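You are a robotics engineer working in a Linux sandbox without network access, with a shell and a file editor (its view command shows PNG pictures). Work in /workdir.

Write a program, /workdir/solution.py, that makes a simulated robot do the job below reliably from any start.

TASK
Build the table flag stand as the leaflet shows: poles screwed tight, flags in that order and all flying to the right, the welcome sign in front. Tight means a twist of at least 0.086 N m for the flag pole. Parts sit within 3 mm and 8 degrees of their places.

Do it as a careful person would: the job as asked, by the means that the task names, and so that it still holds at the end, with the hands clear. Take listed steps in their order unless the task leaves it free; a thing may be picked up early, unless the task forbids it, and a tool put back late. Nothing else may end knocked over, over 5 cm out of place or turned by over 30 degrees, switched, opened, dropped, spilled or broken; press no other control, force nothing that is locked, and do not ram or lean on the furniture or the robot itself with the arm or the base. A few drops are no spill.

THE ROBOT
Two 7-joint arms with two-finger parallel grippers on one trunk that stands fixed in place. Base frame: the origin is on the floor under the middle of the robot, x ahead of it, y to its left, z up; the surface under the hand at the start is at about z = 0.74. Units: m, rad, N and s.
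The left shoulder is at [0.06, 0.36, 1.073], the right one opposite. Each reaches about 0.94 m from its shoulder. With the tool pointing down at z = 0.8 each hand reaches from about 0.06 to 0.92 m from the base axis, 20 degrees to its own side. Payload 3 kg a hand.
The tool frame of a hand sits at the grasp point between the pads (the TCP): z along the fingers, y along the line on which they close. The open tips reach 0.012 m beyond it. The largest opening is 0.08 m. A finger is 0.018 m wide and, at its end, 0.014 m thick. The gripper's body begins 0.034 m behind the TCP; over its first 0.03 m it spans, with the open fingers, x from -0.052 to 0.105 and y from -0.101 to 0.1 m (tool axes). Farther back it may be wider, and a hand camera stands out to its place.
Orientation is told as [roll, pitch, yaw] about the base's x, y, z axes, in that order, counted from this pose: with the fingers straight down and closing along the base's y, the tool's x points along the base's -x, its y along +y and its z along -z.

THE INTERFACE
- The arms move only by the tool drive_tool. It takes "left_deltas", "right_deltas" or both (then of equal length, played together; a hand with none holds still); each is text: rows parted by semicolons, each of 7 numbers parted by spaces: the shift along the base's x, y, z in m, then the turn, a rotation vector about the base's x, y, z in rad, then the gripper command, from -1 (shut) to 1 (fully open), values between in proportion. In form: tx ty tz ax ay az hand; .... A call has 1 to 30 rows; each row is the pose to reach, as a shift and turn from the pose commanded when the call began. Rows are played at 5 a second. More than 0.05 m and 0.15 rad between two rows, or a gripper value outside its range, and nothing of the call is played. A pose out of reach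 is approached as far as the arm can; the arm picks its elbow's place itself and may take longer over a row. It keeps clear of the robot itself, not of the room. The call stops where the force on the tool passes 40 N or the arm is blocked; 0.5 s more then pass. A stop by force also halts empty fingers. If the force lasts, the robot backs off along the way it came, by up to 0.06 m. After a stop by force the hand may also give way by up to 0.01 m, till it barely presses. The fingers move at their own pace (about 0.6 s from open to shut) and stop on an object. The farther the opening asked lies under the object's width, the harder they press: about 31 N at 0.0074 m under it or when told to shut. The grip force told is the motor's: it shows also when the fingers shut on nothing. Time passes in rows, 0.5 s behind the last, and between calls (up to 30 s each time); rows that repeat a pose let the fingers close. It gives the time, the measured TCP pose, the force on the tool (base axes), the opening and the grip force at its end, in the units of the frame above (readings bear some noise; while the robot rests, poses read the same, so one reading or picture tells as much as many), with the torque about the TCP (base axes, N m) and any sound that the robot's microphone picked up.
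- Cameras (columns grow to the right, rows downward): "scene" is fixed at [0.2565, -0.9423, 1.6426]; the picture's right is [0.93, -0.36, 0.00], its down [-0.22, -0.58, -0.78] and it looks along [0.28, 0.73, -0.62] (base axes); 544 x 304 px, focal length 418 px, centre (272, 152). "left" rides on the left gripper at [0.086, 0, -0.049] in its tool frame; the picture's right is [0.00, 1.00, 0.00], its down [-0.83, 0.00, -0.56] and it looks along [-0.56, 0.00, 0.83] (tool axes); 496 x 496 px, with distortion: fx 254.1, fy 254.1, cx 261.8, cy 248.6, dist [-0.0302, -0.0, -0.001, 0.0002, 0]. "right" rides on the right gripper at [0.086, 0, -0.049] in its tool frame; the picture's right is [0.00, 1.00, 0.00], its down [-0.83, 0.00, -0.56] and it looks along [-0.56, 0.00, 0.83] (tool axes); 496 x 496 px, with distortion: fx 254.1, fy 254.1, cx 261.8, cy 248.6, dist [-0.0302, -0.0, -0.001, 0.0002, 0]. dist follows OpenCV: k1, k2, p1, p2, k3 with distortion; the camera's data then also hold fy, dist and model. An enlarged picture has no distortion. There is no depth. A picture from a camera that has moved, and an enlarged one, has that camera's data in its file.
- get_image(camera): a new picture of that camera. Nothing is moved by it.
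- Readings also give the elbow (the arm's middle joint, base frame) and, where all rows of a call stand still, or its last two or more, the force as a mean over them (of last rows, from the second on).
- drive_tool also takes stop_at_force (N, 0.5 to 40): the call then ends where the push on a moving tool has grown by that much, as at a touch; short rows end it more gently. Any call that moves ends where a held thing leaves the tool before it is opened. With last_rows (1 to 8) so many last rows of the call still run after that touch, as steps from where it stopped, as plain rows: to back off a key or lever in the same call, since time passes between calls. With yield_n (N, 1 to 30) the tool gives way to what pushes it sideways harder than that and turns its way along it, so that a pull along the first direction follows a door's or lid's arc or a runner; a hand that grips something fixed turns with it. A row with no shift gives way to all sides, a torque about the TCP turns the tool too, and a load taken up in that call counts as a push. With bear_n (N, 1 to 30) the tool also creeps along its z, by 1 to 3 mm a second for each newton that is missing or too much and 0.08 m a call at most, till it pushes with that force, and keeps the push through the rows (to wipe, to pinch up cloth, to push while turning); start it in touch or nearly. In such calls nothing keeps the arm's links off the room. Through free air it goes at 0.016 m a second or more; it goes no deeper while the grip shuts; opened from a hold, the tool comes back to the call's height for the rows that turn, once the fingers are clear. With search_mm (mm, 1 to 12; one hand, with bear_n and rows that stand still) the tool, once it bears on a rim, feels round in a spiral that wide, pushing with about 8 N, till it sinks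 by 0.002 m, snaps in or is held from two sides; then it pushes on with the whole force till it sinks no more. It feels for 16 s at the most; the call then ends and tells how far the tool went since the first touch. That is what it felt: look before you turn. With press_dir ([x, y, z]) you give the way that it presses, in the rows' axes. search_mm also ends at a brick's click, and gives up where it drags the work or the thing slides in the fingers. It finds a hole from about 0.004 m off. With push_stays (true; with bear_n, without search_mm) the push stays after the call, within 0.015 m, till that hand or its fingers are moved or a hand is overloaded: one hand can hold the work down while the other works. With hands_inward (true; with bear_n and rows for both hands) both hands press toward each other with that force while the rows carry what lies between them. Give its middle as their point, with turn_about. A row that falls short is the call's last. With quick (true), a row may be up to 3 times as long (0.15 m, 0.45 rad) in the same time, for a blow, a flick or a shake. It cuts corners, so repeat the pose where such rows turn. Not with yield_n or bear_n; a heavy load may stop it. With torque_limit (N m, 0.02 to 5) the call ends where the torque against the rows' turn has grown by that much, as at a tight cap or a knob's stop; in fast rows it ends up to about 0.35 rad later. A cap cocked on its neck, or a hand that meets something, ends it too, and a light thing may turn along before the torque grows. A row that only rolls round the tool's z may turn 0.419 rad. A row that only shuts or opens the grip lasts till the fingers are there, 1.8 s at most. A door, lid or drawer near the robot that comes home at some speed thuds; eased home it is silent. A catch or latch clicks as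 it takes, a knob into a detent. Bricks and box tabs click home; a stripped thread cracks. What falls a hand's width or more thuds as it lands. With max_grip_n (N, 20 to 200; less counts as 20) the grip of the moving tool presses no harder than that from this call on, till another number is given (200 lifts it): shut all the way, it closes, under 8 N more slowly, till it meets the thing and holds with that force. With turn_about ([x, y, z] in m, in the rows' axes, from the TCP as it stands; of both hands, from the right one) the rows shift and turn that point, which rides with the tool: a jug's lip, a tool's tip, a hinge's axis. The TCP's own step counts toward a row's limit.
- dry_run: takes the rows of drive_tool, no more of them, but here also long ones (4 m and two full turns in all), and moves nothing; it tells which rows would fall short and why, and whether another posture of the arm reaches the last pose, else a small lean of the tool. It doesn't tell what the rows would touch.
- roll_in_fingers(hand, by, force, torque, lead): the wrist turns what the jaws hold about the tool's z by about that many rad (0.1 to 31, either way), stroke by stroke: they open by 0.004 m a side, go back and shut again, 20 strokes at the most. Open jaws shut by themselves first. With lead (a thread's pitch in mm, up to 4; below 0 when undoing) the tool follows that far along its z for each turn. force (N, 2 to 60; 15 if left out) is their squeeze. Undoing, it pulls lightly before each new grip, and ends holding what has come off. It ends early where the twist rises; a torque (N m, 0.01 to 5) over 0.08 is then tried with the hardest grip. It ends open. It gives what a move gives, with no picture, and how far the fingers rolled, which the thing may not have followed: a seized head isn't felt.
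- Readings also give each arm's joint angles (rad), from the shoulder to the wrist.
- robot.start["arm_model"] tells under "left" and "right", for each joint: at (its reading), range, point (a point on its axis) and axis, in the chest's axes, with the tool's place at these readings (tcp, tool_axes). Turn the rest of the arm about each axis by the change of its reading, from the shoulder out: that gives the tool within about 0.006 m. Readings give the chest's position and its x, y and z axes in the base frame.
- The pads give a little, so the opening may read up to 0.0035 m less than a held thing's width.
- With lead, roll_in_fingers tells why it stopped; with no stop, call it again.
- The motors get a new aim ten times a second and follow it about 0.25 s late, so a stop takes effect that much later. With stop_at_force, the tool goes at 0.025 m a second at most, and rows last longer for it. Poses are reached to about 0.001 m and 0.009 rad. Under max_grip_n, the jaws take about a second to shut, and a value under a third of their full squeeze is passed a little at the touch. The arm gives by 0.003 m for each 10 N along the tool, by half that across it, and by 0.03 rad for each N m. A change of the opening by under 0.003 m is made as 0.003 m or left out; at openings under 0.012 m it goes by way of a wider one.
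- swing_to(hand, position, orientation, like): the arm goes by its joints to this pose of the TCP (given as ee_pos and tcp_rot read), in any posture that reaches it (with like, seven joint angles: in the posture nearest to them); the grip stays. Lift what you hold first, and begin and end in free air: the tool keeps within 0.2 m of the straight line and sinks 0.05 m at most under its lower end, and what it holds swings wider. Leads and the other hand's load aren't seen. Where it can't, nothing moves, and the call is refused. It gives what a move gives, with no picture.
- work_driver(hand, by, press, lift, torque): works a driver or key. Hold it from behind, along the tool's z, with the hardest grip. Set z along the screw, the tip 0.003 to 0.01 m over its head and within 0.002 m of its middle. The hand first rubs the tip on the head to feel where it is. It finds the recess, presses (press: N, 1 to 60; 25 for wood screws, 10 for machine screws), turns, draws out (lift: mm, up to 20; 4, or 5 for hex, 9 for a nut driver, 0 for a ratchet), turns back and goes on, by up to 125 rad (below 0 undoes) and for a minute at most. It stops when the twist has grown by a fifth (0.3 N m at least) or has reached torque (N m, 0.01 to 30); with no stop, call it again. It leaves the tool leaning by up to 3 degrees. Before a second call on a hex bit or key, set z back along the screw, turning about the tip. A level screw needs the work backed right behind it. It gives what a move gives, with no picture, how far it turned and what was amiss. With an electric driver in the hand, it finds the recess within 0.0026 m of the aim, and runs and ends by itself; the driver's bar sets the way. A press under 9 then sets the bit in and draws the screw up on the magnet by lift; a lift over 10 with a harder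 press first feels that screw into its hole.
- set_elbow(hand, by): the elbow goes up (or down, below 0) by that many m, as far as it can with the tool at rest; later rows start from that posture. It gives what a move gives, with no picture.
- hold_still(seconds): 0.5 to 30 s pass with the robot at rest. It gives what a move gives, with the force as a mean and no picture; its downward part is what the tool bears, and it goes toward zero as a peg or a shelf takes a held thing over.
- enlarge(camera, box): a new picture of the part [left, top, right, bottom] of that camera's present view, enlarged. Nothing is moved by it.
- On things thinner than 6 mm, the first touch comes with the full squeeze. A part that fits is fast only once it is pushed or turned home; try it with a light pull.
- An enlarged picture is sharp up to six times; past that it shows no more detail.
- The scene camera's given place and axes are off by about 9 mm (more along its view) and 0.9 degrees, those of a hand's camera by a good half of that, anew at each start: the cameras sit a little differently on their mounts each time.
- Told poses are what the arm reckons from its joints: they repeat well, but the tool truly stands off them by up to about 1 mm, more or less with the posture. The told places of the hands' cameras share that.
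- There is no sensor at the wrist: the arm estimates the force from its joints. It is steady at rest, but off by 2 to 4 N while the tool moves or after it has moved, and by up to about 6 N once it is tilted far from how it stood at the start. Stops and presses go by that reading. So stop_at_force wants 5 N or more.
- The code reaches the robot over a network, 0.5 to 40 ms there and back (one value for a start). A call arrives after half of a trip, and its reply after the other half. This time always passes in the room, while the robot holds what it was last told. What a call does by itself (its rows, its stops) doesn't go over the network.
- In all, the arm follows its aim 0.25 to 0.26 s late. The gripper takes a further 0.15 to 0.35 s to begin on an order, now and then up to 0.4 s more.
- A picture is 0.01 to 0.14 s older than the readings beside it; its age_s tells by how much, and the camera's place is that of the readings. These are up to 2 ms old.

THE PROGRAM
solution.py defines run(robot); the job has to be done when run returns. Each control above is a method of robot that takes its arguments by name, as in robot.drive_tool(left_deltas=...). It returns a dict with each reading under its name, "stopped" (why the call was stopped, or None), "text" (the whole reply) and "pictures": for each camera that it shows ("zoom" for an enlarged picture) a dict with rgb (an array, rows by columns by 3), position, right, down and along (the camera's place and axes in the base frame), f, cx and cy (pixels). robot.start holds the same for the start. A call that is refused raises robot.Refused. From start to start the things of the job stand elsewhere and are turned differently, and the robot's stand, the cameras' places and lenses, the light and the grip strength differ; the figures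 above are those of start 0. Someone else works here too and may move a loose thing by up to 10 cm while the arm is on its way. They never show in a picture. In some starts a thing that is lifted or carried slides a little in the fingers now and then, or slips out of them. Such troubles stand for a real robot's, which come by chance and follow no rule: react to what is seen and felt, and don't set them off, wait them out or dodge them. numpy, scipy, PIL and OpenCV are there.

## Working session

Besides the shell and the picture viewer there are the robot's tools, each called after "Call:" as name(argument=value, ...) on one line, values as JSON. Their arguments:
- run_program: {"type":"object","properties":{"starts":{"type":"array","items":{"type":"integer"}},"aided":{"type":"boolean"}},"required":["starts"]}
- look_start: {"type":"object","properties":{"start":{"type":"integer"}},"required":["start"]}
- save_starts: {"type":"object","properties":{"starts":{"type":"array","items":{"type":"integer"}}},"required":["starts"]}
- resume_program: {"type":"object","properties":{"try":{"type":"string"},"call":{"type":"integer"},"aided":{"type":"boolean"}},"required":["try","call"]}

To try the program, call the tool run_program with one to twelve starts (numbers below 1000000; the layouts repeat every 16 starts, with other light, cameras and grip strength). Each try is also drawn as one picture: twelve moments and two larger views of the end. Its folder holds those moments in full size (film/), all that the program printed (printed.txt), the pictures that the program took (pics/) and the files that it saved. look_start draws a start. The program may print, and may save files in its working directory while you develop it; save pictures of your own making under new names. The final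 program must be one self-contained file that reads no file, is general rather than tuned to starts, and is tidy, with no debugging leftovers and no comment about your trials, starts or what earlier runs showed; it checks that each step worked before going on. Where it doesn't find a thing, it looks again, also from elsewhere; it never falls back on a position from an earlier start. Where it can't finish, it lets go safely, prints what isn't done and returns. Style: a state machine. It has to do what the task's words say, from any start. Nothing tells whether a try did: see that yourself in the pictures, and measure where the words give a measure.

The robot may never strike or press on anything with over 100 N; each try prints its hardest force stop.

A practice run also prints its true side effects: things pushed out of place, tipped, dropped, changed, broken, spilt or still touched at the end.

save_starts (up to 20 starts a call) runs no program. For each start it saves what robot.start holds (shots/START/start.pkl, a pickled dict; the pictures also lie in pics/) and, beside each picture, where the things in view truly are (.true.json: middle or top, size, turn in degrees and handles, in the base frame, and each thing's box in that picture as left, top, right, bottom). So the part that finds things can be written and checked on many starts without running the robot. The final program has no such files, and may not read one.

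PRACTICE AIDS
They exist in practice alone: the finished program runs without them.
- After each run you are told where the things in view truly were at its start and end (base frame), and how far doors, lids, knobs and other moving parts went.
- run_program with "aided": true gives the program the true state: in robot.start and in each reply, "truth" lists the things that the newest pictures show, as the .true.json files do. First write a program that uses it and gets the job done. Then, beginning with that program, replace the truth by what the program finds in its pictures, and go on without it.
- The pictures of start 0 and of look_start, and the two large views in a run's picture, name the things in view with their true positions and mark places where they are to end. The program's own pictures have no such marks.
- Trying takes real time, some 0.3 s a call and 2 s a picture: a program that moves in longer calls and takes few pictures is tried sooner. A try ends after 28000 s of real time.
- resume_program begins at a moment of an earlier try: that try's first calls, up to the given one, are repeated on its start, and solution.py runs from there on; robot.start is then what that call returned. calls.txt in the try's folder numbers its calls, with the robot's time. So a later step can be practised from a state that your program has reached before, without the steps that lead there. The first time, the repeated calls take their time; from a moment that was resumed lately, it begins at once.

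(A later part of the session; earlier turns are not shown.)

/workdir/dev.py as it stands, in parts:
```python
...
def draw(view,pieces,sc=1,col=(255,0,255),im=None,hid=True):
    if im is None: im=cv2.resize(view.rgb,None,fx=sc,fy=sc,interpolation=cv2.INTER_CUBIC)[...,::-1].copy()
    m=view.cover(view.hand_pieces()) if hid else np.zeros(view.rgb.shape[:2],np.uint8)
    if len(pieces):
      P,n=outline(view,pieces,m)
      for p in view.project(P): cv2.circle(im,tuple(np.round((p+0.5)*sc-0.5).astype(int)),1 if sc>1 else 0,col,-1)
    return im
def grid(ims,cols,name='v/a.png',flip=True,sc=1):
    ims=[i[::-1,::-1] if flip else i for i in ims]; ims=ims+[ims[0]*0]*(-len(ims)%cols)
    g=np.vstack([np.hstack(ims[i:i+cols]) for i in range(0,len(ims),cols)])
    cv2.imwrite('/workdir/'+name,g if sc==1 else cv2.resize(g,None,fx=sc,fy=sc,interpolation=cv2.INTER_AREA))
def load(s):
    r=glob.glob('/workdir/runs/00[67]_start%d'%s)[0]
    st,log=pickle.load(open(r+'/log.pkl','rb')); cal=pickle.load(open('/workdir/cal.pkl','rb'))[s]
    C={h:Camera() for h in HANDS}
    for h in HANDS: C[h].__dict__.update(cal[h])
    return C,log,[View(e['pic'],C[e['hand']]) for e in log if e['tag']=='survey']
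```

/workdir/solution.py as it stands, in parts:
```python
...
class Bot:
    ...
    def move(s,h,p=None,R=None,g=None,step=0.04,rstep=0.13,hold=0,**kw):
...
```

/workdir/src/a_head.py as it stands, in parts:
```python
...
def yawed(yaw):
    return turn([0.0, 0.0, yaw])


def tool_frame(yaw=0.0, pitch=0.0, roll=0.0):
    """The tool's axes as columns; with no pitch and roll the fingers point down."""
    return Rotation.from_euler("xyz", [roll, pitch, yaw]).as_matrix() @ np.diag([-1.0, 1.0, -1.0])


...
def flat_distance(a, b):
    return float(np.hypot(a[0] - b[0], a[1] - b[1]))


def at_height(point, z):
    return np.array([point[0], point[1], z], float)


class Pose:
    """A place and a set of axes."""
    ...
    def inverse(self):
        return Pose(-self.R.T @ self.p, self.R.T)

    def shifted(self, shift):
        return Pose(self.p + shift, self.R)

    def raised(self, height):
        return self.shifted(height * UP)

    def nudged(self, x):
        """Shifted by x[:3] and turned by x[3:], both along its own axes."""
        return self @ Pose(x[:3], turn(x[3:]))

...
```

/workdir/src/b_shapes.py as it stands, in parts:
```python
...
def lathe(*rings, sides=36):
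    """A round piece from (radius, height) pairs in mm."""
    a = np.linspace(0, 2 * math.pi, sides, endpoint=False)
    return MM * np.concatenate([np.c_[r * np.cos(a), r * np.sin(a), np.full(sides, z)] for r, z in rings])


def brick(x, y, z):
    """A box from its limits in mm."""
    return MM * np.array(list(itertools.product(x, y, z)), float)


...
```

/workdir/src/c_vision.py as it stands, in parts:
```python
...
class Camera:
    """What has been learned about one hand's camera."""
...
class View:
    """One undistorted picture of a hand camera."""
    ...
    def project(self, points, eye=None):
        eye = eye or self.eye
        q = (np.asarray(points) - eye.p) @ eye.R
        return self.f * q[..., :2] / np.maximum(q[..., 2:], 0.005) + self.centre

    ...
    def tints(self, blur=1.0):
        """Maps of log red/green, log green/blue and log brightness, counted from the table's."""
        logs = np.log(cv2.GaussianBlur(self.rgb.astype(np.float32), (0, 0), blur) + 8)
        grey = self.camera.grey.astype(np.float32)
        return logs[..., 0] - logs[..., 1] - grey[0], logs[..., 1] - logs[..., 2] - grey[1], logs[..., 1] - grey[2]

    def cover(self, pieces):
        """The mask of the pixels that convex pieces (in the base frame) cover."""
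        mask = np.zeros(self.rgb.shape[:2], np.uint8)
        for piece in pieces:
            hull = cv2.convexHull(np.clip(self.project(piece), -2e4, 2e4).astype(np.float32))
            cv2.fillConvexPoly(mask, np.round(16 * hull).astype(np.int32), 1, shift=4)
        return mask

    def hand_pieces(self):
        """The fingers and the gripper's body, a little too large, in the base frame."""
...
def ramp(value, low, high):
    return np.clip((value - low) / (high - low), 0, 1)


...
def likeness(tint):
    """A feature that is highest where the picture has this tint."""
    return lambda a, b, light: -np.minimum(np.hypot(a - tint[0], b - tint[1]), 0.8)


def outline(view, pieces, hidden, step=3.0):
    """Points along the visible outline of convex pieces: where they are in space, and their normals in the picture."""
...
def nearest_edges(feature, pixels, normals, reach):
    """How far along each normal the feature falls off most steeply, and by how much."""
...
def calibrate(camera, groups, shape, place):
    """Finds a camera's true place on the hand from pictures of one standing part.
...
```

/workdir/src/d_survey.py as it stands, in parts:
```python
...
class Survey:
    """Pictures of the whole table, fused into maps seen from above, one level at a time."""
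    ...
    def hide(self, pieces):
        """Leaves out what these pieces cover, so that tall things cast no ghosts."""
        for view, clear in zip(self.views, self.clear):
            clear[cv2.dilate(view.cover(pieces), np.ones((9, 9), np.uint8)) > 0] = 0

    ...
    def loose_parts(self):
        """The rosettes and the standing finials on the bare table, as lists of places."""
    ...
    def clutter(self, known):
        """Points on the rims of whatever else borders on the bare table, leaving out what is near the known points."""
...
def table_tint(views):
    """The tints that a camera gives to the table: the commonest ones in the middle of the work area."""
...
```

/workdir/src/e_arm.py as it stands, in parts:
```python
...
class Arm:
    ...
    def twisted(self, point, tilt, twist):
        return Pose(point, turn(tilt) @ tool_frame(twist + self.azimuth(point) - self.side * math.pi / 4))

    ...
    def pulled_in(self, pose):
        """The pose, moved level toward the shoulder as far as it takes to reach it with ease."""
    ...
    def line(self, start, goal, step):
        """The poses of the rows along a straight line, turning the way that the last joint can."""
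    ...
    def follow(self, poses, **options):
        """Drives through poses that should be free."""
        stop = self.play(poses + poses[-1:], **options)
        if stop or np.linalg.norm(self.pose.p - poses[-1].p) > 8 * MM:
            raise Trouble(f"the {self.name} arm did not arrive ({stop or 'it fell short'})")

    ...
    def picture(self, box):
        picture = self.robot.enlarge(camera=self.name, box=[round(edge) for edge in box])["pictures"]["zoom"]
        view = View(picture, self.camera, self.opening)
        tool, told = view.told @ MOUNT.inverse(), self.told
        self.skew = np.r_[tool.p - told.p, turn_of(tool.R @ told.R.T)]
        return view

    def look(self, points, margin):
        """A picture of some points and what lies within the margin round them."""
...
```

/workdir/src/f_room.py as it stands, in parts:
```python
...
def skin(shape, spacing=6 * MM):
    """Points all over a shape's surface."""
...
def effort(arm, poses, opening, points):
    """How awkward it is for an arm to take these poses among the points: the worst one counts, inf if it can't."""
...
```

View /workdir/v/a.png

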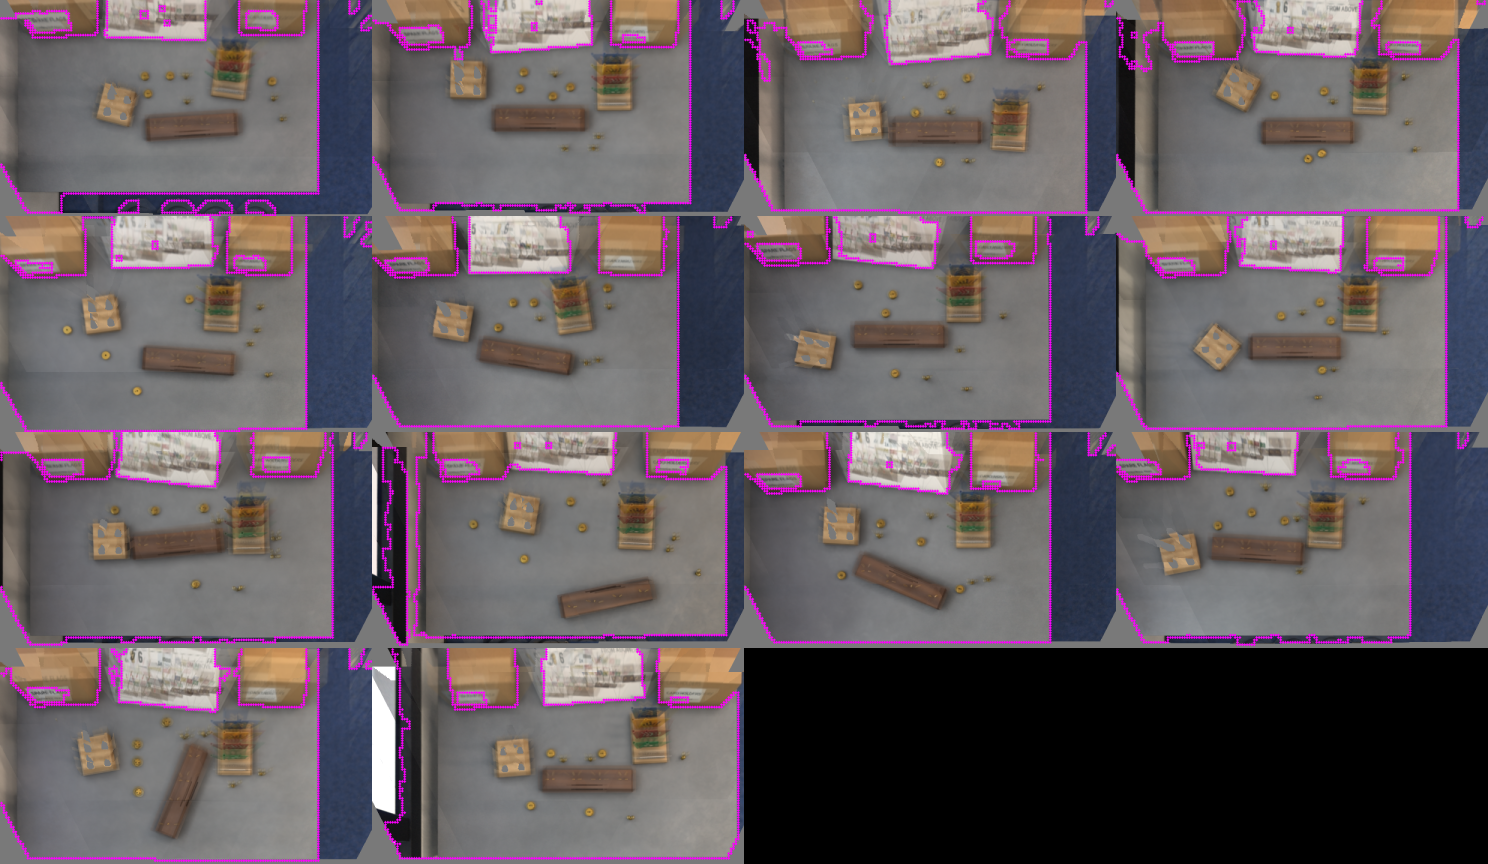

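```bash
cd /workdir && cat > src/g_scene.py <<'E'


# ------------------------------------------------------------------ what stands where

SHAPES = {"base": BASE, "block": BLOCK, "rack": RACK, "rosette": ROSETTE, "pole": POLE, "flag": FLAG,
          "finial": FINIAL, "sign": SIGN}
SKINS = {kind: skin(shape) for kind, shape in SHAPES.items()}


class Thing:
    """Something on the table, with the pose that it was last seen in."""

    def __init__(self, kind, pose, colour=None):
        self.kind, self.pose, self.colour = kind, pose, colour
        self.post = None    # once it is mounted: the number of its stud, from the left

    @property
    def shape(self):
        return SHAPES[self.kind]

    @property
    def pieces(self):
        return [self.pose(piece) for piece in self.shape]

    @property
    def points(self):
        return self.pose(SKINS[self.kind])


class Scene:
    def __init__(self):
        self.things = []
        self.clutter = np.zeros((0, 3))

    def only(self, kind):
        return next((thing for thing in self.things if thing.kind == kind), None)

    def loose(self, *kinds):
        return [thing for thing in self.things if thing.kind in kinds and thing.post is None]

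    def points(self, *left_out):
        return np.concatenate([self.clutter] + [thing.points for thing in self.things if thing not in left_out])
E
cat > src/k_job.py <<'E'


# ------------------------------------------------------------------ the job

class Job:
    def __init__(self, robot):
        self.robot = robot
        self.arms = [Arm(robot, name) for name in HANDS]
        self.scene = Scene()
        self.views = []

    def parking(self, arm):
        return Pose([0.30, 0.40 * arm.side, 1.18], tool_frame())

    def route(self, arm, goal, hang=0.06):
        start = arm.pose
        points = self.scene.points()
        direct = arm.line(start, goal, Arm.NEAR)
        if len(points) and hang <= 0.06 and effort(arm, direct, Arm.OPEN, points) < 1.5:
            return direct
        height = TABLE + 0.26 + hang
        over = [arm.pulled_in(Pose(at_height(pose.p, max(height, pose.p[2])), pose.R)) for pose in (start, goal)]
        return (arm.line(start, over[0], 0.03) + [over[0]] + arm.line(*over, Arm.TRAVEL) + [over[1]]
                + arm.line(over[1], goal, 0.025))

    def travel(self, arm, goal, hang=0.06):
        arm.follow(self.route(arm, goal, hang) + [goal])

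    def park(self, arm):
        if np.linalg.norm(arm.pose.p - self.parking(arm).p) > 0.01:
            self.travel(arm, self.parking(arm))

    def photograph(self):
        for arm in self.arms:
            self.park(arm)
        self.views = []
        for arm, ys in zip(self.arms, ((0.45, 0.18), (-0.35, -0.08))):
            views = []
            for x, y in ((0.42, ys[0]), (0.66, ys[0]), (0.66, ys[1]), (0.42, ys[1])):
                arm.move(Pose([x, y, 1.12], tool_frame()), Arm.TRAVEL)
                views.append(arm.picture([42, 0, 482, 440]))
            arm.camera.grey = table_tint(views)
            self.views += views
            self.park(arm)

    def map_table(self):
        survey = Survey(self.views)
        base = survey.base()
        block, poles = survey.block()
        flags = survey.flags()
        things = [Thing("base", base), Thing("block", block), Thing("rack", flags["green"])]
        things += [Thing("pole", Pose(place)) for place in poles]
        things += [Thing("flag", pose, colour) for colour, pose in flags.items()]
        things.append(Thing("sign", flags["green"] @ Pose([0.0395, -0.045, -0.01])))
        survey.hide([piece for thing in things if thing.kind == "pole" for piece in thing.pieces])
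        for kind, places in zip(("rosette", "finial"), survey.loose_parts()):
            things += [Thing(kind, Pose(place)) for place in places]
        self.scene.things = things
        self.scene.clutter = survey.clutter(np.concatenate([thing.points for thing in things]))

    def calibration_poses(self, arm, place):
        middle = arm.twisted(place, np.zeros(3), 0.0).yaw
        groups = [[Pose(at_height(place, TABLE + height), tool_frame(middle + yaw)) for yaw in yaws]
                  for height, yaws in ((0.28, (0, -1.5, 1.5)), (0.12, (1.5, 0, -1.5)))]
        for shift, roll in ((0.05, 0), (-0.05, 0), (0, 0.4), (0, -0.4)):
            groups.append([Pose(place, tool_frame(middle, 0, roll)) @ Pose([0, shift, -0.135])])
        return groups

    def calibrate_arm(self, arm):
        points = self.scene.points()

        def awkwardness(thing):
            poses = sum(self.calibration_poses(arm, thing.pose.p), [])
            return effort(arm, poses, Arm.OPEN, points) + flat_distance(thing.pose.p, (0.58, 0.12 * arm.side))

        thing = min(self.scene.loose("rosette", "finial"), key=awkwardness)
        groups = []
        for poses in self.calibration_poses(arm, thing.pose.p):
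            groups.append([])
            for pose in poses:
                self.travel(arm, pose)
                groups[-1].append(arm.look(thing.pose.p + 0.01 * UP, 0.038))
        left = calibrate(arm.camera, groups, thing.shape, thing.pose.p)
        print("cal", arm.name, thing.kind, thing.pose.p, awkwardness(thing), left, arm.camera.mend, arm.camera.lift)
        self.park(arm)
E
cat > build.py <<'E'
import glob,sys
# build.py [overlay files...]
s=''.join(open(f).read() for f in sorted(glob.glob('/workdir/src/*.py')))
for f in sys.argv[1:]: s+='\n\n'+open(f).read()
open('/workdir/solution.py','w').write(s)
compile(s,'solution.py','exec'); print(len(s.splitlines()),'lines')
E
cat > o_meas.py <<'E'
import pickle,time
np.set_printoptions(precision=4,suppress=True,linewidth=200)
def run(robot):
    job=Job(robot); log=[]
    job.photograph(); job.map_table()
    for a in job.arms: job.calibrate_arm(a)
    job.map_table()
    L,R=job.arms; sc=job.scene
    def shot(arm,tag,pt,rad):
        v=arm.look(pt,rad); log.append(dict(tag=tag,hand=arm.name,v={k:(x.__dict__ if isinstance(x,(Pose,Camera)) else x) for k,x in v.__dict__.items()}))
    def goto(arm,pt,yaw,pitch,back,roll=0):
        Rm=tool_frame(yaw,pitch,roll); eye=Pose(pt,Rm@MOUNT.R)@Pose([0,0,-back]); g=eye@MOUNT.inverse()
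        e=effort(arm,[g],0.08,sc.points())
        if e>6: print('skip',pt,yaw,pitch,e); return False
        job.travel(arm,g); return True
    B=sc.only('base').pose; y0=B.yaw+math.pi/2
    for arm in (L,):
        for i in range(4):
            p=B(STUD_PLACES[i]+[0,0,0.01])
            for yaw in (-1.2,0,1.2):
                if goto(arm,p,y0+yaw,-0.3,0.16): shot(arm,('stud',i),p,0.025)
        for e in (-1,1):
            p=B(SLOT_PLACE+[e*0.06,0,0])
            for yaw,pitch in ((-1.57,0.3),(0,0.5),(0,-0.2),(1.57,0.3)):
                if goto(arm,p,y0+yaw,pitch,0.17): shot(arm,('slot',e),p,0.03)
        p=B.p
        for yaw in (0,-1.57):
            if goto(arm,p,y0+yaw,0.3,0.3): shot(arm,('base',0),p,0.21)
        P=min(sc.loose('pole'),key=lambda t:t.pose.p[0]).pose.p
        for yaw in (-0.7,0,0.7):
            if goto(arm,P+[0,0,0.16],yaw,-0.3,0.19):
                shot(arm,('tip',0),P+[0,0,0.175],0.02); shot(arm,('shoulder',0),P+[0,0,0.115],0.03); shot(arm,('foot',0),P+[0,0,0.035],0.035)
    job.park(L)
    F=[t for t in sc.loose('flag') if t.colour=='green'][0].pose; S=sc.only('sign').pose
    for yaw,pitch in ((0,-0.3),(0,0.3),(-1.57,0),(1.57,0),(0.8,-0.2)):
        p=F([0.04,0,0.03])
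        if goto(R,p,yaw,pitch,0.17):
            shot(R,('flag',0),p,0.06); shot(R,('sleeve',0),F([0,0,0.056]),0.015)
            for e in(-1,1): shot(R,('sign',e),S([0.06*e,0,0.022]),0.03)
    p=F([0.04,0.04,0])
    if goto(R,p,0,0.3,0.3): shot(R,('rack',0),p,0.17)
    job.park(R)
    pickle.dump((log,[(t.kind,t.colour,t.pose.__dict__) for t in sc.things]),open('log.pkl','wb'))
E
python build.py o_meas.py
```

```text
951 lines
```

Call:
run_program(starts=[4,2])

```text
start 4: the program ran to its end; ended at 249 s after 147 calls; force stops 0; side effects: none; picture: runs/008_start4/film.png
truly, at the start (base frame, m): weighted flag base middle [0.508, 0.063, 0.764], turned -94.0 degrees; rosette middle [0.769, 0.058, 0.744], turned 90.0 degrees; table flag middle [0.82, -0.078, 0.784], turned -94.0 degrees; ball finial middle [0.637, -0.221, 0.755], turned -29.0 degrees; rosette middle [0.64, 0.57, 0.744], turned -47.0 degrees; table flag middle [0.78, -0.075, 0.784], turned -94.0 degrees; ball finial middle [0.581, -0.193, 0.755], turned 134.0 degrees; rosette middle [0.534, 0.409, 0.744], turned 35.0 degrees; table flag middle [0.74, -0.073, 0.784], turned -94.0 degrees; ball finial middle [0.731, -0.234, 0.755], turned 157.0 degrees; rosette middle [0.386, 0.277, 0.744], turned 59.0 degrees; table flag middle [0.7, -0.07, 0.784], turned -94.0 degrees; ball finial middle [0.451, -0.266, 0.755], turned 25.0 degrees; welcome sign middle [0.655, -0.073, 0.764], turned -94.0 degrees; flag pole middle [0.66, 0.457, 0.839], turned 98.0 degrees; flag pole middle [0.729, 0.466, 0.839], turned 98.0 degrees
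truly, at the end (base frame, m): weighted flag base middle [0.508, 0.063, 0.764], turned -94.0 degrees; rosette middle [0.769, 0.058, 0.744], turned 90.0 degrees; table flag middle [0.82, -0.078, 0.784], turned -94.0 degrees; ball finial middle [0.637, -0.221, 0.755], turned -29.0 degrees; rosette middle [0.64, 0.57, 0.744], turned -47.0 degrees; table flag middle [0.78, -0.075, 0.784], turned -94.0 degrees; ball finial middle [0.581, -0.193, 0.755], turned 134.0 degrees; rosette middle [0.534, 0.409, 0.744], turned 35.0 degrees; table flag middle [0.74, -0.073, 0.784], turned -94.0 degrees; ball finial middle [0.731, -0.234, 0.755], turned 157.0 degrees; rosette middle [0.386, 0.277, 0.744], turned 59.0 degrees; table flag middle [0.7, -0.07, 0.784], turned -94.0 degrees; ball finial middle [0.451, -0.266, 0.755], turned 25.0 degrees; welcome sign middle [0.655, -0.073, 0.764], turned -94.0 degrees; flag pole middle [0.66, 0.457, 0.839], turned 98.0 degrees; flag pole middle [0.729, 0.466, 0.839], turned 98.0 degrees
cal left rosette [0.5375 0.4075 0.74  ] 1.2878300648383818 5.157756446891145e-05 [ 0.0005  0.0023 -0.0103  0.0021 -0.0003  0.0014] -0.00039051810688276465
cal right finial [ 0.5775 -0.195   0.74  ] 0.47766291729863264 7.773055597674322e-05 [ 0.0026  0.0038  0.0032 -0.0024 -0.001  -0.0087] 0.0004008600531655705
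skip [0.512  0.0121 0.778 ] 1.1301868299202267 -0.3 inf
skip [ 0.505  -0.0877  0.778 ] 1.1301868299202267 -0.3 inf
skip [0.4818 0.1244 0.768 ] 1.5001868299202268 0.3 inf
skip [0.4734 0.0047 0.768 ] 1.5001868299202268 0.3 inf
skip [ 0.7   -0.068  0.786] -1.57 0 inf

start 2: the program ran to its end; ended at 241 s after 145 calls; force stops 0; side effects: none; picture: runs/008_start2/film.png
truly, at the start (base frame, m): weighted flag base middle [0.565, 0.05, 0.764], turned -90.0 degrees; rosette middle [0.789, -0.08, 0.744], turned 72.0 degrees; table flag middle [0.676, -0.258, 0.784], turned -94.0 degrees; ball finial middle [0.648, -0.007, 0.755], turned 20.0 degrees; rosette middle [0.44, 0.037, 0.744], turned -108.0 degrees; table flag middle [0.636, -0.255, 0.784], turned -94.0 degrees; ball finial middle [0.756, 0.088, 0.755], turned 100.0 degrees; rosette middle [0.721, 0.026, 0.744], turned -145.0 degrees; table flag middle [0.596, -0.253, 0.784], turned -94.0 degrees; ball finial middle [0.444, -0.08, 0.755], turned 151.0 degrees; rosette middle [0.647, 0.135, 0.744], turned 76.0 degrees; table flag middle [0.557, -0.25, 0.784], turned -94.0 degrees; ball finial middle [0.745, -0.381, 0.755], turned -72.0 degrees; welcome sign middle [0.511, -0.252, 0.764], turned -94.0 degrees; flag pole middle [0.576, 0.372, 0.839], turned 95.0 degrees; flag pole middle [0.646, 0.378, 0.839], turned 95.0 degrees
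truly, at the end (base frame, m): weighted flag base middle [0.565, 0.05, 0.764], turned -90.0 degrees; rosette middle [0.789, -0.08, 0.744], turned 72.0 degrees; table flag middle [0.676, -0.258, 0.784], turned -94.0 degrees; ball finial middle [0.648, -0.007, 0.755], turned 20.0 degrees; rosette middle [0.44, 0.037, 0.744], turned -108.0 degrees; table flag middle [0.636, -0.255, 0.784], turned -94.0 degrees; ball finial middle [0.756, 0.088, 0.755], turned 100.0 degrees; rosette middle [0.721, 0.026, 0.744], turned -145.0 degrees; table flag middle [0.596, -0.253, 0.784], turned -94.0 degrees; ball finial middle [0.444, -0.08, 0.755], turned 151.0 degrees; rosette middle [0.647, 0.135, 0.744], turned 76.0 degrees; table flag middle [0.557, -0.25, 0.784], turned -94.0 degrees; ball finial middle [0.745, -0.381, 0.755], turned -72.0 degrees; welcome sign middle [0.511, -0.252, 0.764], turned -94.0 degrees; flag pole middle [0.576, 0.372, 0.839], turned 95.0 degrees; flag pole middle [0.646, 0.378, 0.839], turned 95.0 degrees
cal left rosette [0.6475 0.1325 0.74  ] 0.5845451903895564 0.00019955504598098488 [-0.0043 -0.0005  0.0152  0.0092  0.0046  0.0104] -0.0005060879502461436
cal right finial [ 0.4475 -0.08    0.74  ] 0.7531887308420346 0.0001565157043568839 [-0.0016 -0.0033 -0.0028  0.0017  0.0008  0.0044] 0.00048009864305783965
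skip [0.5721 0.0976 0.778 ] 1.217453292519943 -0.3 inf
skip [ 0.5739 -0.0024  0.778 ] 1.217453292519943 -0.3 inf
skip [ 0.5756 -0.1023  0.778 ] 1.217453292519943 -0.3 inf
skip [0.534 0.107 0.768] 1.5874532925199432 0.3 inf
skip [ 0.5361 -0.013   0.768 ] 1.5874532925199432 0.3 inf
skip [ 0.5549 -0.248   0.786 ] -1.57 0 inf
```

```bash
cd /workdir && cat >> dev.py <<'E'
def mkview(d):
    v=View.__new__(View); v.__dict__.update(d); v.told=Pose(**d['told']); c=Camera(); c.__dict__.update(d['camera']); v.camera=c; return v
def meas(r):
    log,T=pickle.load(open('/workdir/runs/%s/log.pkl'%r,'rb'))
    return [(e['tag'],mkview(e['v'])) for e in log],[Thing(k,Pose(**p),c) for k,c,p in T]
E
cat > t8.py <<'E'
from dev import *
L,T=meas('008_start4')
print([(i,t) for i,(t,v) in enumerate(L)])
sel=[i for i,(t,v) in enumerate(L) if t[0] in('slot','base','tip','shoulder','foot')]+[0,1,2]
ims=[]
for i in sel:
    im=L[i][1].rgb[::-1,::-1,::-1].copy(); cv2.putText(im,str(i),(5,30),0,1,(255,255,255),2); ims.append(im)
grid(ims,5,flip=False,sc=0.62)
E
python t8.py
```

```text
[(0, ('stud', 0)), (1, ('stud', 0)), (2, ('stud', 0)), (3, ('stud', 1)), (4, ('stud', 1)), (5, ('stud', 1)), (6, ('stud', 2)), (7, ('stud', 2)), (8, ('stud', 3)), (9, ('stud', 3)), (10, ('slot', -1)), (11, ('slot', -1)), (12, ('slot', -1)), (13, ('slot', 1)), (14, ('slot', 1)), (15, ('slot', 1)), (16, ('base', 0)), (17, ('base', 0)), (18, ('tip', 0)), (19, ('shoulder', 0)), (20, ('foot', 0)), (21, ('tip', 0)), (22, ('shoulder', 0)), (23, ('foot', 0)), (24, ('tip', 0)), (25, ('shoulder', 0)), (26, ('foot', 0)), (27, ('flag', 0)), (28, ('sleeve', 0)), (29, ('sign', -1)), (30, ('sign', 1)), (31, ('flag', 0)), (32, ('sleeve', 0)), (33, ('sign', -1)), (34, ('sign', 1)), (35, ('flag', 0)), (36, ('sleeve', 0)), (37, ('sign',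 -1)), (38, ('sign', 1)), (39, ('flag', 0)), (40, ('sleeve', 0)), (41, ('sign', -1)), (42, ('sign', 1)), (43, ('rack', 0))]
```

View /workdir/v/a.png

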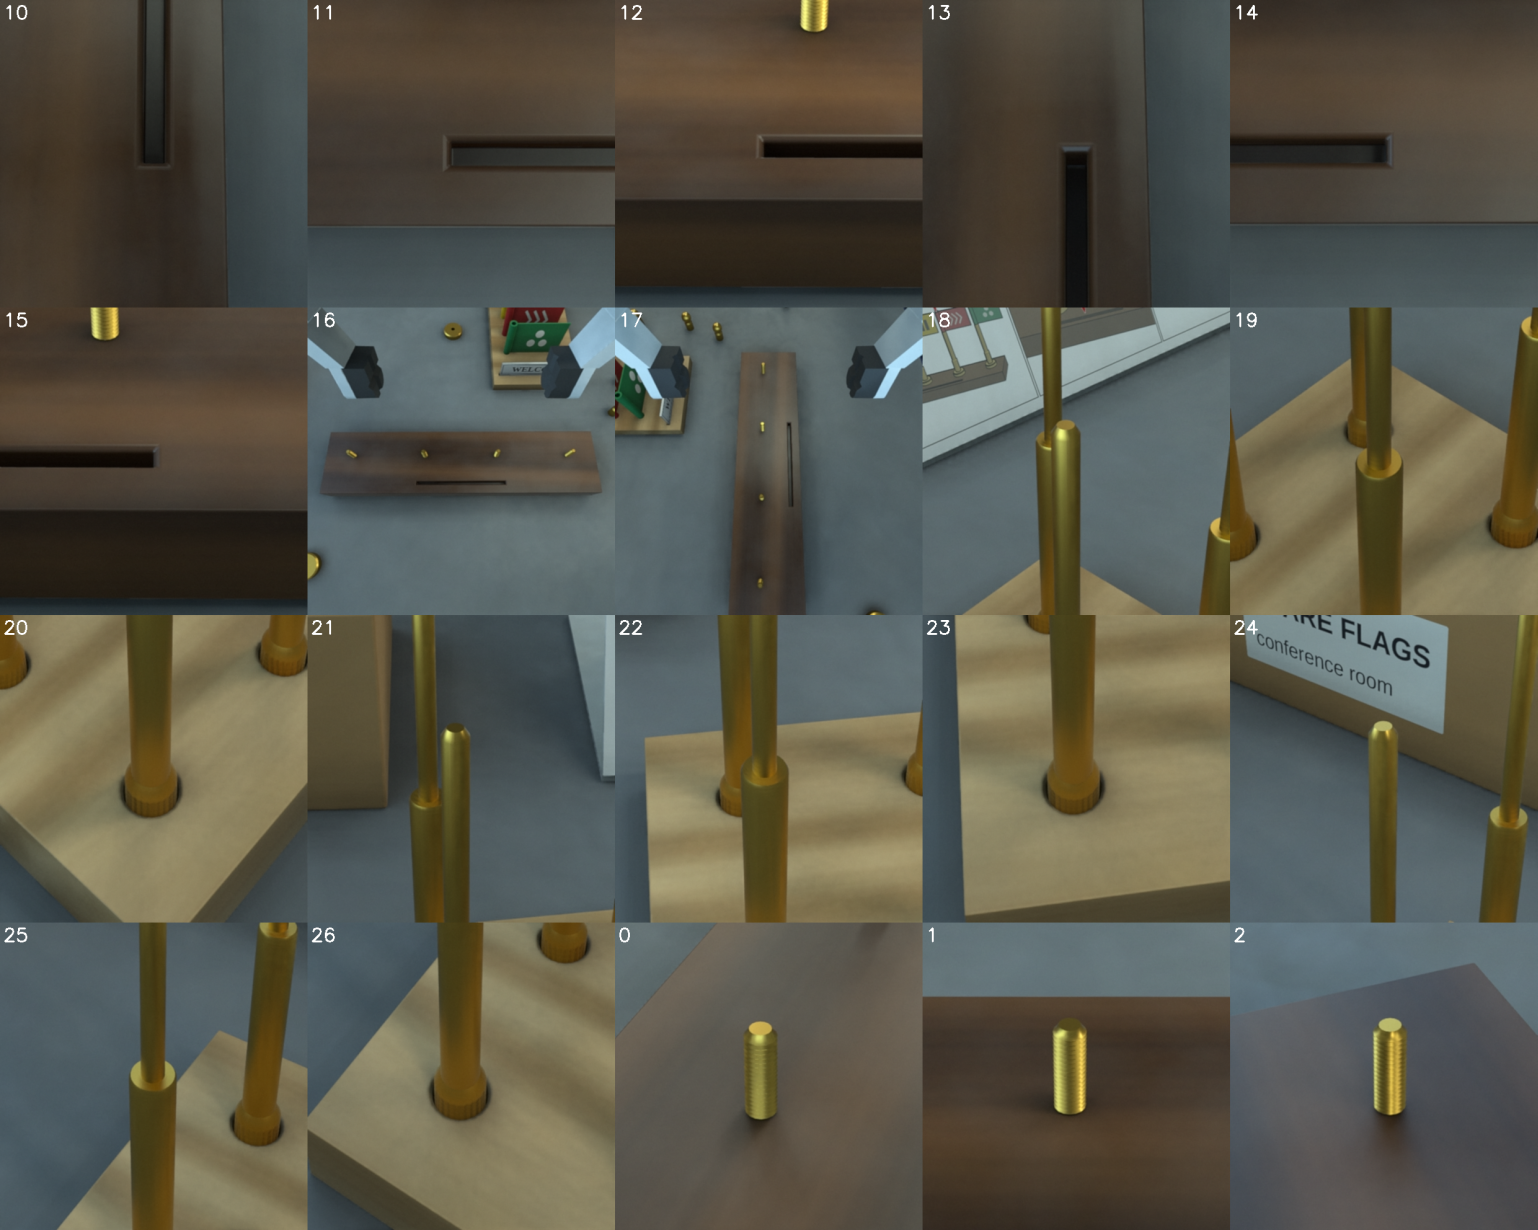

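```bash
cd /workdir && cat >> dev.py <<'E'
def pfit(views,fn,p0,feature,windows=(14,10,7,4,3,3),hide=None,sig=3.0):
    p0=np.array(p0,float); p=p0.copy(); maps=[feature(*v.tints()).astype(np.float32) for v in views]
    masks=[cv2.dilate(v.cover(v.hand_pieces()+(hide or [])),np.ones((7,7),np.uint8)) for v in views]
    def sd(v,piece,spots):
        h=cv2.convexHull(v.project(piece).astype(np.float32),returnPoints=False)[:,0]; q=v.project(piece)[h]; e=np.roll(q,-1,0)-q; l=np.linalg.norm(e,axis=1); k=l>1e-3
        n=np.c_[e[k,1],-e[k,0]]/l[k,None]; return (spots@n.T-(q[k]*n).sum(1)).max(1)
    for w in windows:
        M=[]; P=fn(p)
        for v,m,mask in zip(views,maps,masks):
            allm=v.cover(P)|mask
            for i,piece in enumerate(P):
                pts,n=outline(v,[piece],allm)
                if len(pts)<2: continue
                px=v.project(pts); o,s=nearest_edges(m,px,n,w); M.append((v,i,px+n*o[:,None],ramp(s,0.02,0.1)/np.sqrt(1+(o/(0.35*w))**2)))
        def res(q):
            P=fn(q); return np.concatenate([wt*sd(v,P[i],sp) for v,i,sp,wt in M]+[(q-p0)/sig])
        r=least_squares(res,p,max_nfev=10,diff_step=None,x_scale=1.0); p=r.x
    return p,np.sqrt(np.mean(r.fun**2))
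E
cat > t8.py <<'E'
from dev import *
for r in ('008_start4','008_start2'):
    L,T=meas(r); B=[t for t in T if t.kind=='base'][0].pose; S=[]
    for i in range(4):
        V=[v for t,v in L if t==('stud',i)]
        g,q=fit(V,STUD,Pose(B(STUD_PLACES[i])),brass,(10,10,5,0,0,0),0.01)
        fn=lambda p:[g.shifted([p[0]*MM,p[1]*MM,0])(lathe((p[2],p[3]),(p[2],p[4]),(p[5],p[6])))]
        p,e=pfit(V,fn,[0,0,3,0,19.5,2,21],brass); c=g.p+[p[0]*MM,p[1]*MM,0]; S.append(c)
        print('stud',i,'%.2f'%q,c[:2]*1000,'r %.2f z0 %.2f z1 %.2f rtop %.2f ztop %.2f'%(p[2],p[3]+g.p[2]*1000,p[4]+g.p[2]*1000,p[5],p[6]+g.p[2]*1000),'%.2f'%e)
    S=np.array(S); print(np.linalg.norm(np.diff(S[:,:2],axis=0),axis=1)*1000)
    d=S[3]-S[0]; F=Pose(at_height(S.mean(0),0.768),yawed(math.atan2(d[1],d[0]))); print('frame',F.p*1000,math.degrees(F.yaw),'base in it',F.inverse()(B.p)*1000)
    pickle.dump(F.__dict__,open('v/F%s.pkl'%r,'wb'))
    V=[v for t,v in L if t[0]=='base']
    p,e=pfit(V,lambda p:[F(brick((p[0],p[1]),(p[2],p[3]),(-28,p[4])))],[-190,190,-55,35,0],lambda a,b,l:np.minimum(a,0.3)*2); print('base',p,e)
    P=min([t for t in T if t.kind=='pole'],key=lambda t:t.pose.p[0]).pose
    V=[v for t,v in L if t[0] in('tip','shoulder')]
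    g,q=fit([v for t,v in L if t[0] in('tip',)],POLE_TIP,P,brass,(10,10,1,0,0,0),0.006)
    fn=lambda p:[g.nudged(np.r_[p[0]*MM,p[1]*MM,0,p[2]*MM,p[3]*MM,0])(x) for x in(lathe((p[4],110),(p[4],p[5]),(p[6],p[7])),lathe((p[8],40),(p[8],p[9]-0.5),(p[8]-0.5,p[9])))]
    p,e=pfit(V,fn,[0,0,0,0,3.2,182,2,185,6,115],brass); print('pole',g.p*1000,p,e)
    ims=[draw(v,fn(p)) for v in V]
grid(ims,3)
E
python t8.py
```

```text
stud 0 0.36 [527.03 212.47] r 3.08 z0 770.64 z1 787.14 rtop 1.74 ztop 789.81 0.65
stud 1 0.33 [520.24 112.54] r 2.98 z0 770.03 z1 787.17 rtop 2.07 ztop 789.05 0.63
stud 2 0.28 [513.32  12.8 ] r 3.01 z0 770.36 z1 787.26 rtop 1.86 ztop 789.50 0.73
stud 3 0.33 [506.18 -86.82] r 2.99 z0 770.41 z1 787.40 rtop 1.60 ztop 789.87 0.75
[100.16  99.98  99.87]
frame [516.69  62.75 768.  ] -93.9847521162912 base in it [ 0.89 -9.15  0.  ]
base [-189.46  191.65  -52.8    37.25    0.1 ] 0.44112624596214356
pole [659.57 457.   745.9 ] [  0.1   -0.5   -2.25  -1.09   2.73 182.82   1.66 185.1    5.75 114.87] 0.39986003954663096
stud 0 0.36 [572.88 200.83] r 3.09 z0 770.55 z1 787.32 rtop 1.92 ztop 789.52 0.68
stud 1 0.37 [573.03 100.97] r 3.03 z0 770.49 z1 787.42 rtop 1.85 ztop 789.61 0.65
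stud 2 0.48 [573.08   1.14] r 3.02 z0 770.71 z1 787.65 rtop 1.92 ztop 789.72 0.61
stud 3 0.68 [573.44 -98.94] r 2.99 z0 770.32 z1 787.40 rtop 1.93 ztop 789.38 0.57
[ 99.85  99.83 100.08]
frame [573.11  51.   768.  ] -89.89258648043472 base in it [ 3.49 -8.12  0.  ]
base [-189.38  190.72  -52.9    36.71    1.85] 0.509418679452222
pole [576.29 372.98 746.14] [  0.07  -0.01   0.14   0.27   2.81 182.51   1.7  184.94   5.85 114.36] 0.4256706582419004
```

View /workdir/v/a.png

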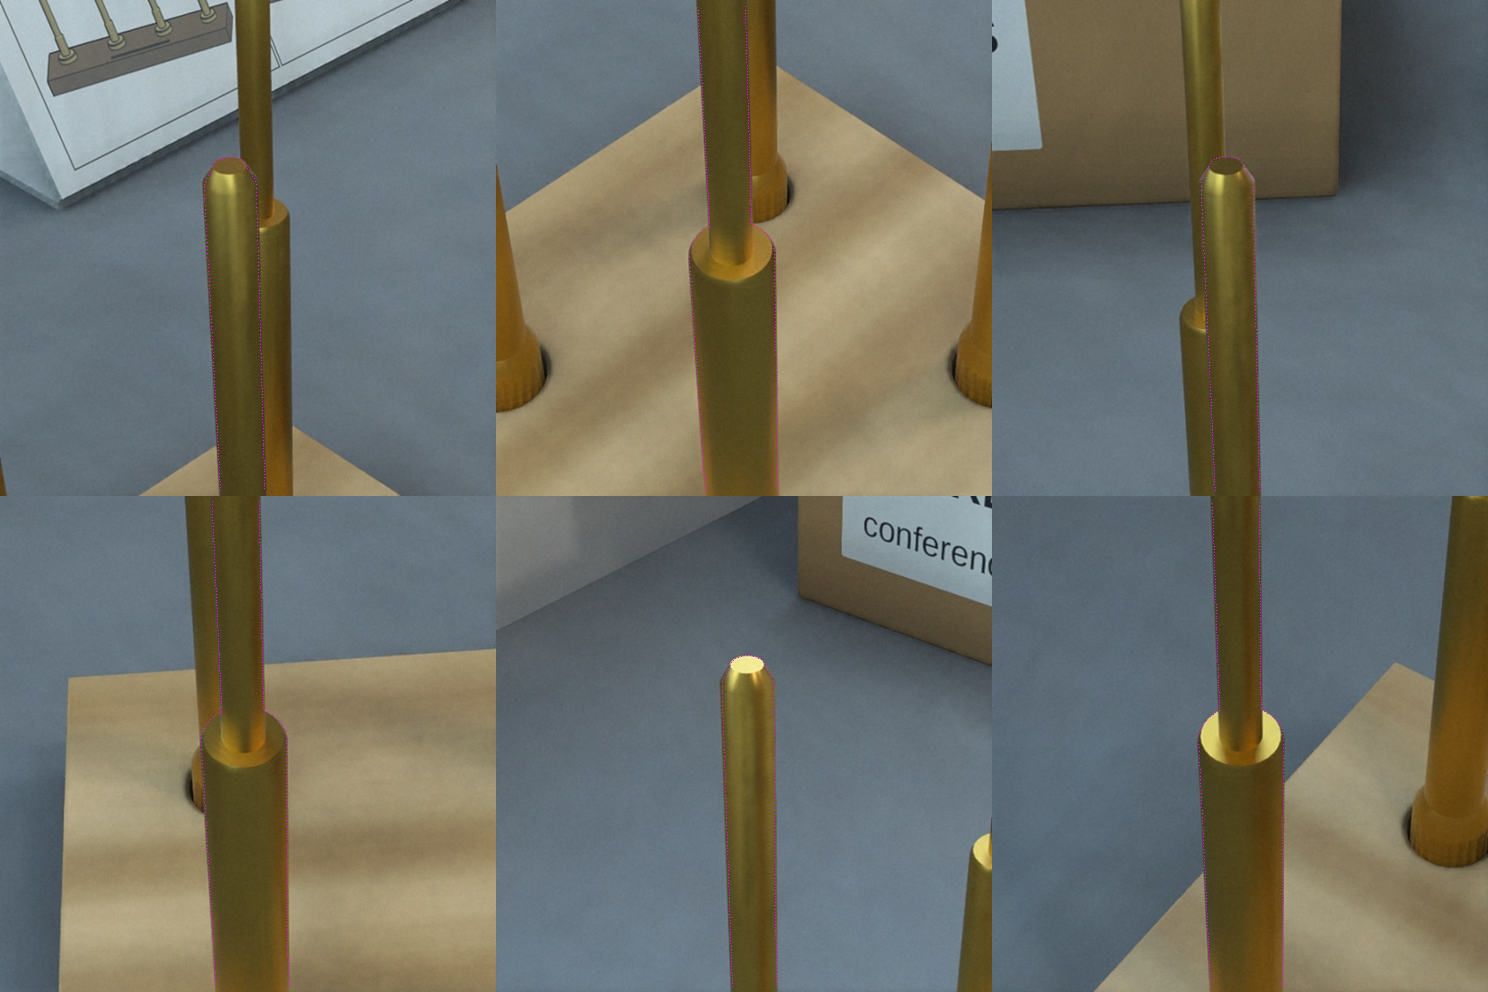

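```bash
cd /workdir && cat > t8.py <<'E'
from dev import *
def ortho(v,F,x0,x1,y0,y1,res):
    X,Y=np.meshgrid(np.arange(x0,x1,res),np.arange(y1,y0,-res)); px=v.project(F(np.dstack([X,Y,0*X])*MM)).astype(np.float32)
    im=cv2.remap(v.rgb[...,::-1].copy(),px[...,0],px[...,1],cv2.INTER_CUBIC); im=np.clip(im*2.2,0,255).astype(np.uint8)
    for x in range(int(x0),int(x1)+1):
        cv2.line(im,(int((x-x0)/res),0),(int((x-x0)/res),12 if x%5==0 else 5),(0,255,255)); 
        if x%5==0: cv2.putText(im,str(x),(int((x-x0)/res)-8,26),0,0.4,(0,255,255))
    for y in range(int(y0),int(y1)+1):
        cv2.line(im,(0,int((y1-y)/res)),(12 if y%5==0 else 5,int((y1-y)/res)),(0,255,255))
        if y%5==0: cv2.putText(im,str(y),(14,int((y1-y)/res)+4),0,0.4,(0,255,255))
    return im
ims=[]
for r in ('008_start4','008_start2'):
    L,T=meas(r); F=Pose(**pickle.load(open('v/F%s.pkl'%r,'rb'))).raised(0.002)
    for e in(-1,1):
        for t,v in L:
            if t==('slot',e): ims.append(ortho(v,F,*((-68,-50) if e<0 else (50,68)),-48,-32,0.04))
grid(ims[:9],3,flip=False)
E
python t8.py
```

```text
(no output)
```

View /workdir/v/a.png

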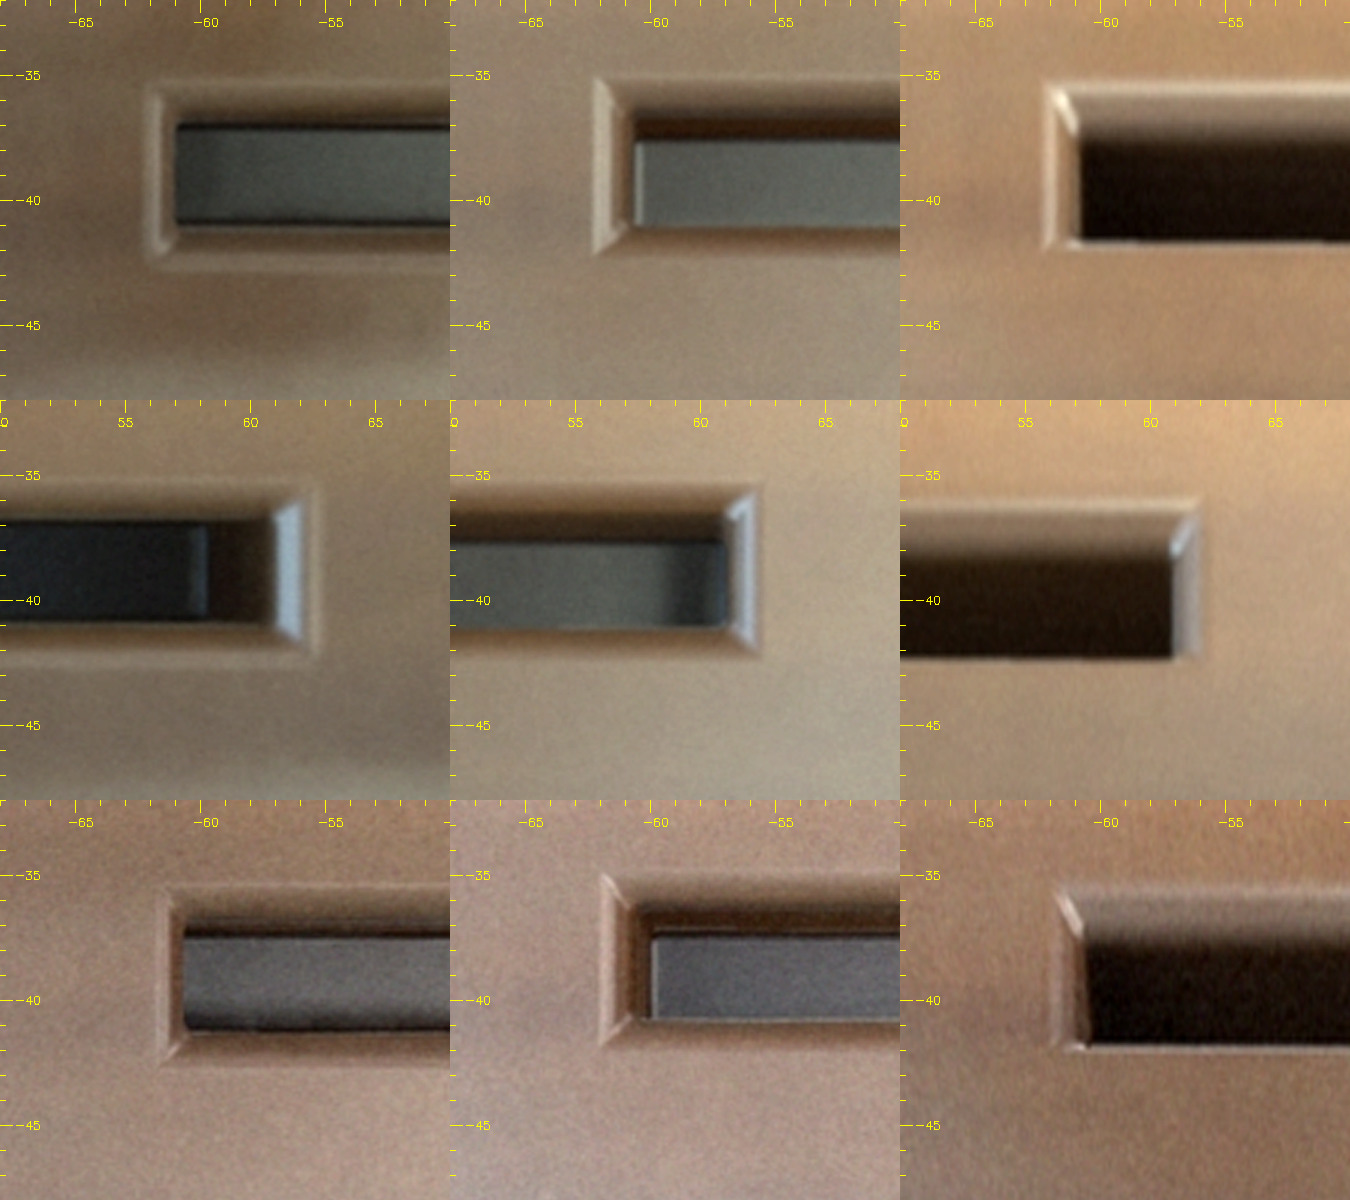

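```bash
cd /workdir && cat > t8.py <<'E'
from dev import *
for r in ('008_start4','008_start2'):
    L,T=meas(r); G=[t for t in T if t.colour=='green'][0].pose
    V=[v for t,v in L if t[0]=='flag']; f=likeness(FLAG_TINTS['green'])
    g,q=fit(V,FLAG,G,f,(10,10,2,0,0,100),0.01)
    fn=lambda p:[g.nudged(np.r_[p[0],p[1],0,p[2],p[3],p[4]]*MM)(x) for x in(lathe((p[5],p[6]),(p[5],p[7])),brick((5,p[8]),(-p[9],p[9]),(p[10],p[11])))]
    p,e=pfit(V,fn,[0,0,0,0,0,6,0,56,85,1,4,55],f); print('flag',q,g.p*1000,math.degrees(g.yaw),p,e)
    ims=[draw(v,fn(p)) for v in V]; g=g.nudged(np.r_[p[0],p[1],0,0,0,p[4]]*MM)
    V=[v for t,v in L if t[0]=='sign']; f=lambda a,b,l:-np.minimum(b,0.4)
    s0=g@Pose([0.0395,-0.045,0])
    s,q=fit(V,[brick((-60,60),(-1.5,1.5),(0,26))],s0,f,(10,10,2,0,0,100),0.006)
    fn=lambda p:[s.nudged(np.r_[p[0],p[1],0,p[2],0,p[3]]*MM)(brick((-p[4],p[4]),(-p[5],p[5]),(p[6],p[7])))]
    p,e=pfit(V,fn,[0,0,0,0,60,1.5,0,26],f); print('sign',q,s.p*1000,g.inverse()(s.p)*1000,p,e)
    ims+=[draw(v,fn(p)) for v in V]+[draw(v,[g(x) for x in RACK]) for t,v in L if t[0]=='rack']+[draw(v,[]) for t,v in L if t[0]=='sleeve'][:3]
grid(ims,4,sc=0.8)
E
python t8.py
```

```text
flag 0.7039274924471299 [703.04 -30.7  756.98] -93.50299755700725 [-0.33  0.23  1.76 -0.74 -2.83  5.58 -0.96 55.1  85.25  0.6  -0.75 55.1 ] 0.34929258647790373
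sign 0.34893617021276596 [655.36 -70.79 754.55] [ 43.39 -45.25  -2.44] [ 1.32  0.01  0.27  0.68 59.35  1.74 -0.87 26.67] 0.6049966181482804
flag 0.4013377926421405 [ 559.65 -210.75  757.31] -94.0969606015015 [-0.25  0.17  1.51 -1.27  4.43  5.55 -0.82 55.21 85.05  0.62 -0.79 54.9 ] 0.42448916021757094
sign 0.29411764705882354 [ 511.66 -251.9   754.69] [ 44.53 -45.29  -2.62] [ 0.73 -0.08 -5.76  0.75 59.95  1.55 -0.8  27.04] 0.5608503861967946
```

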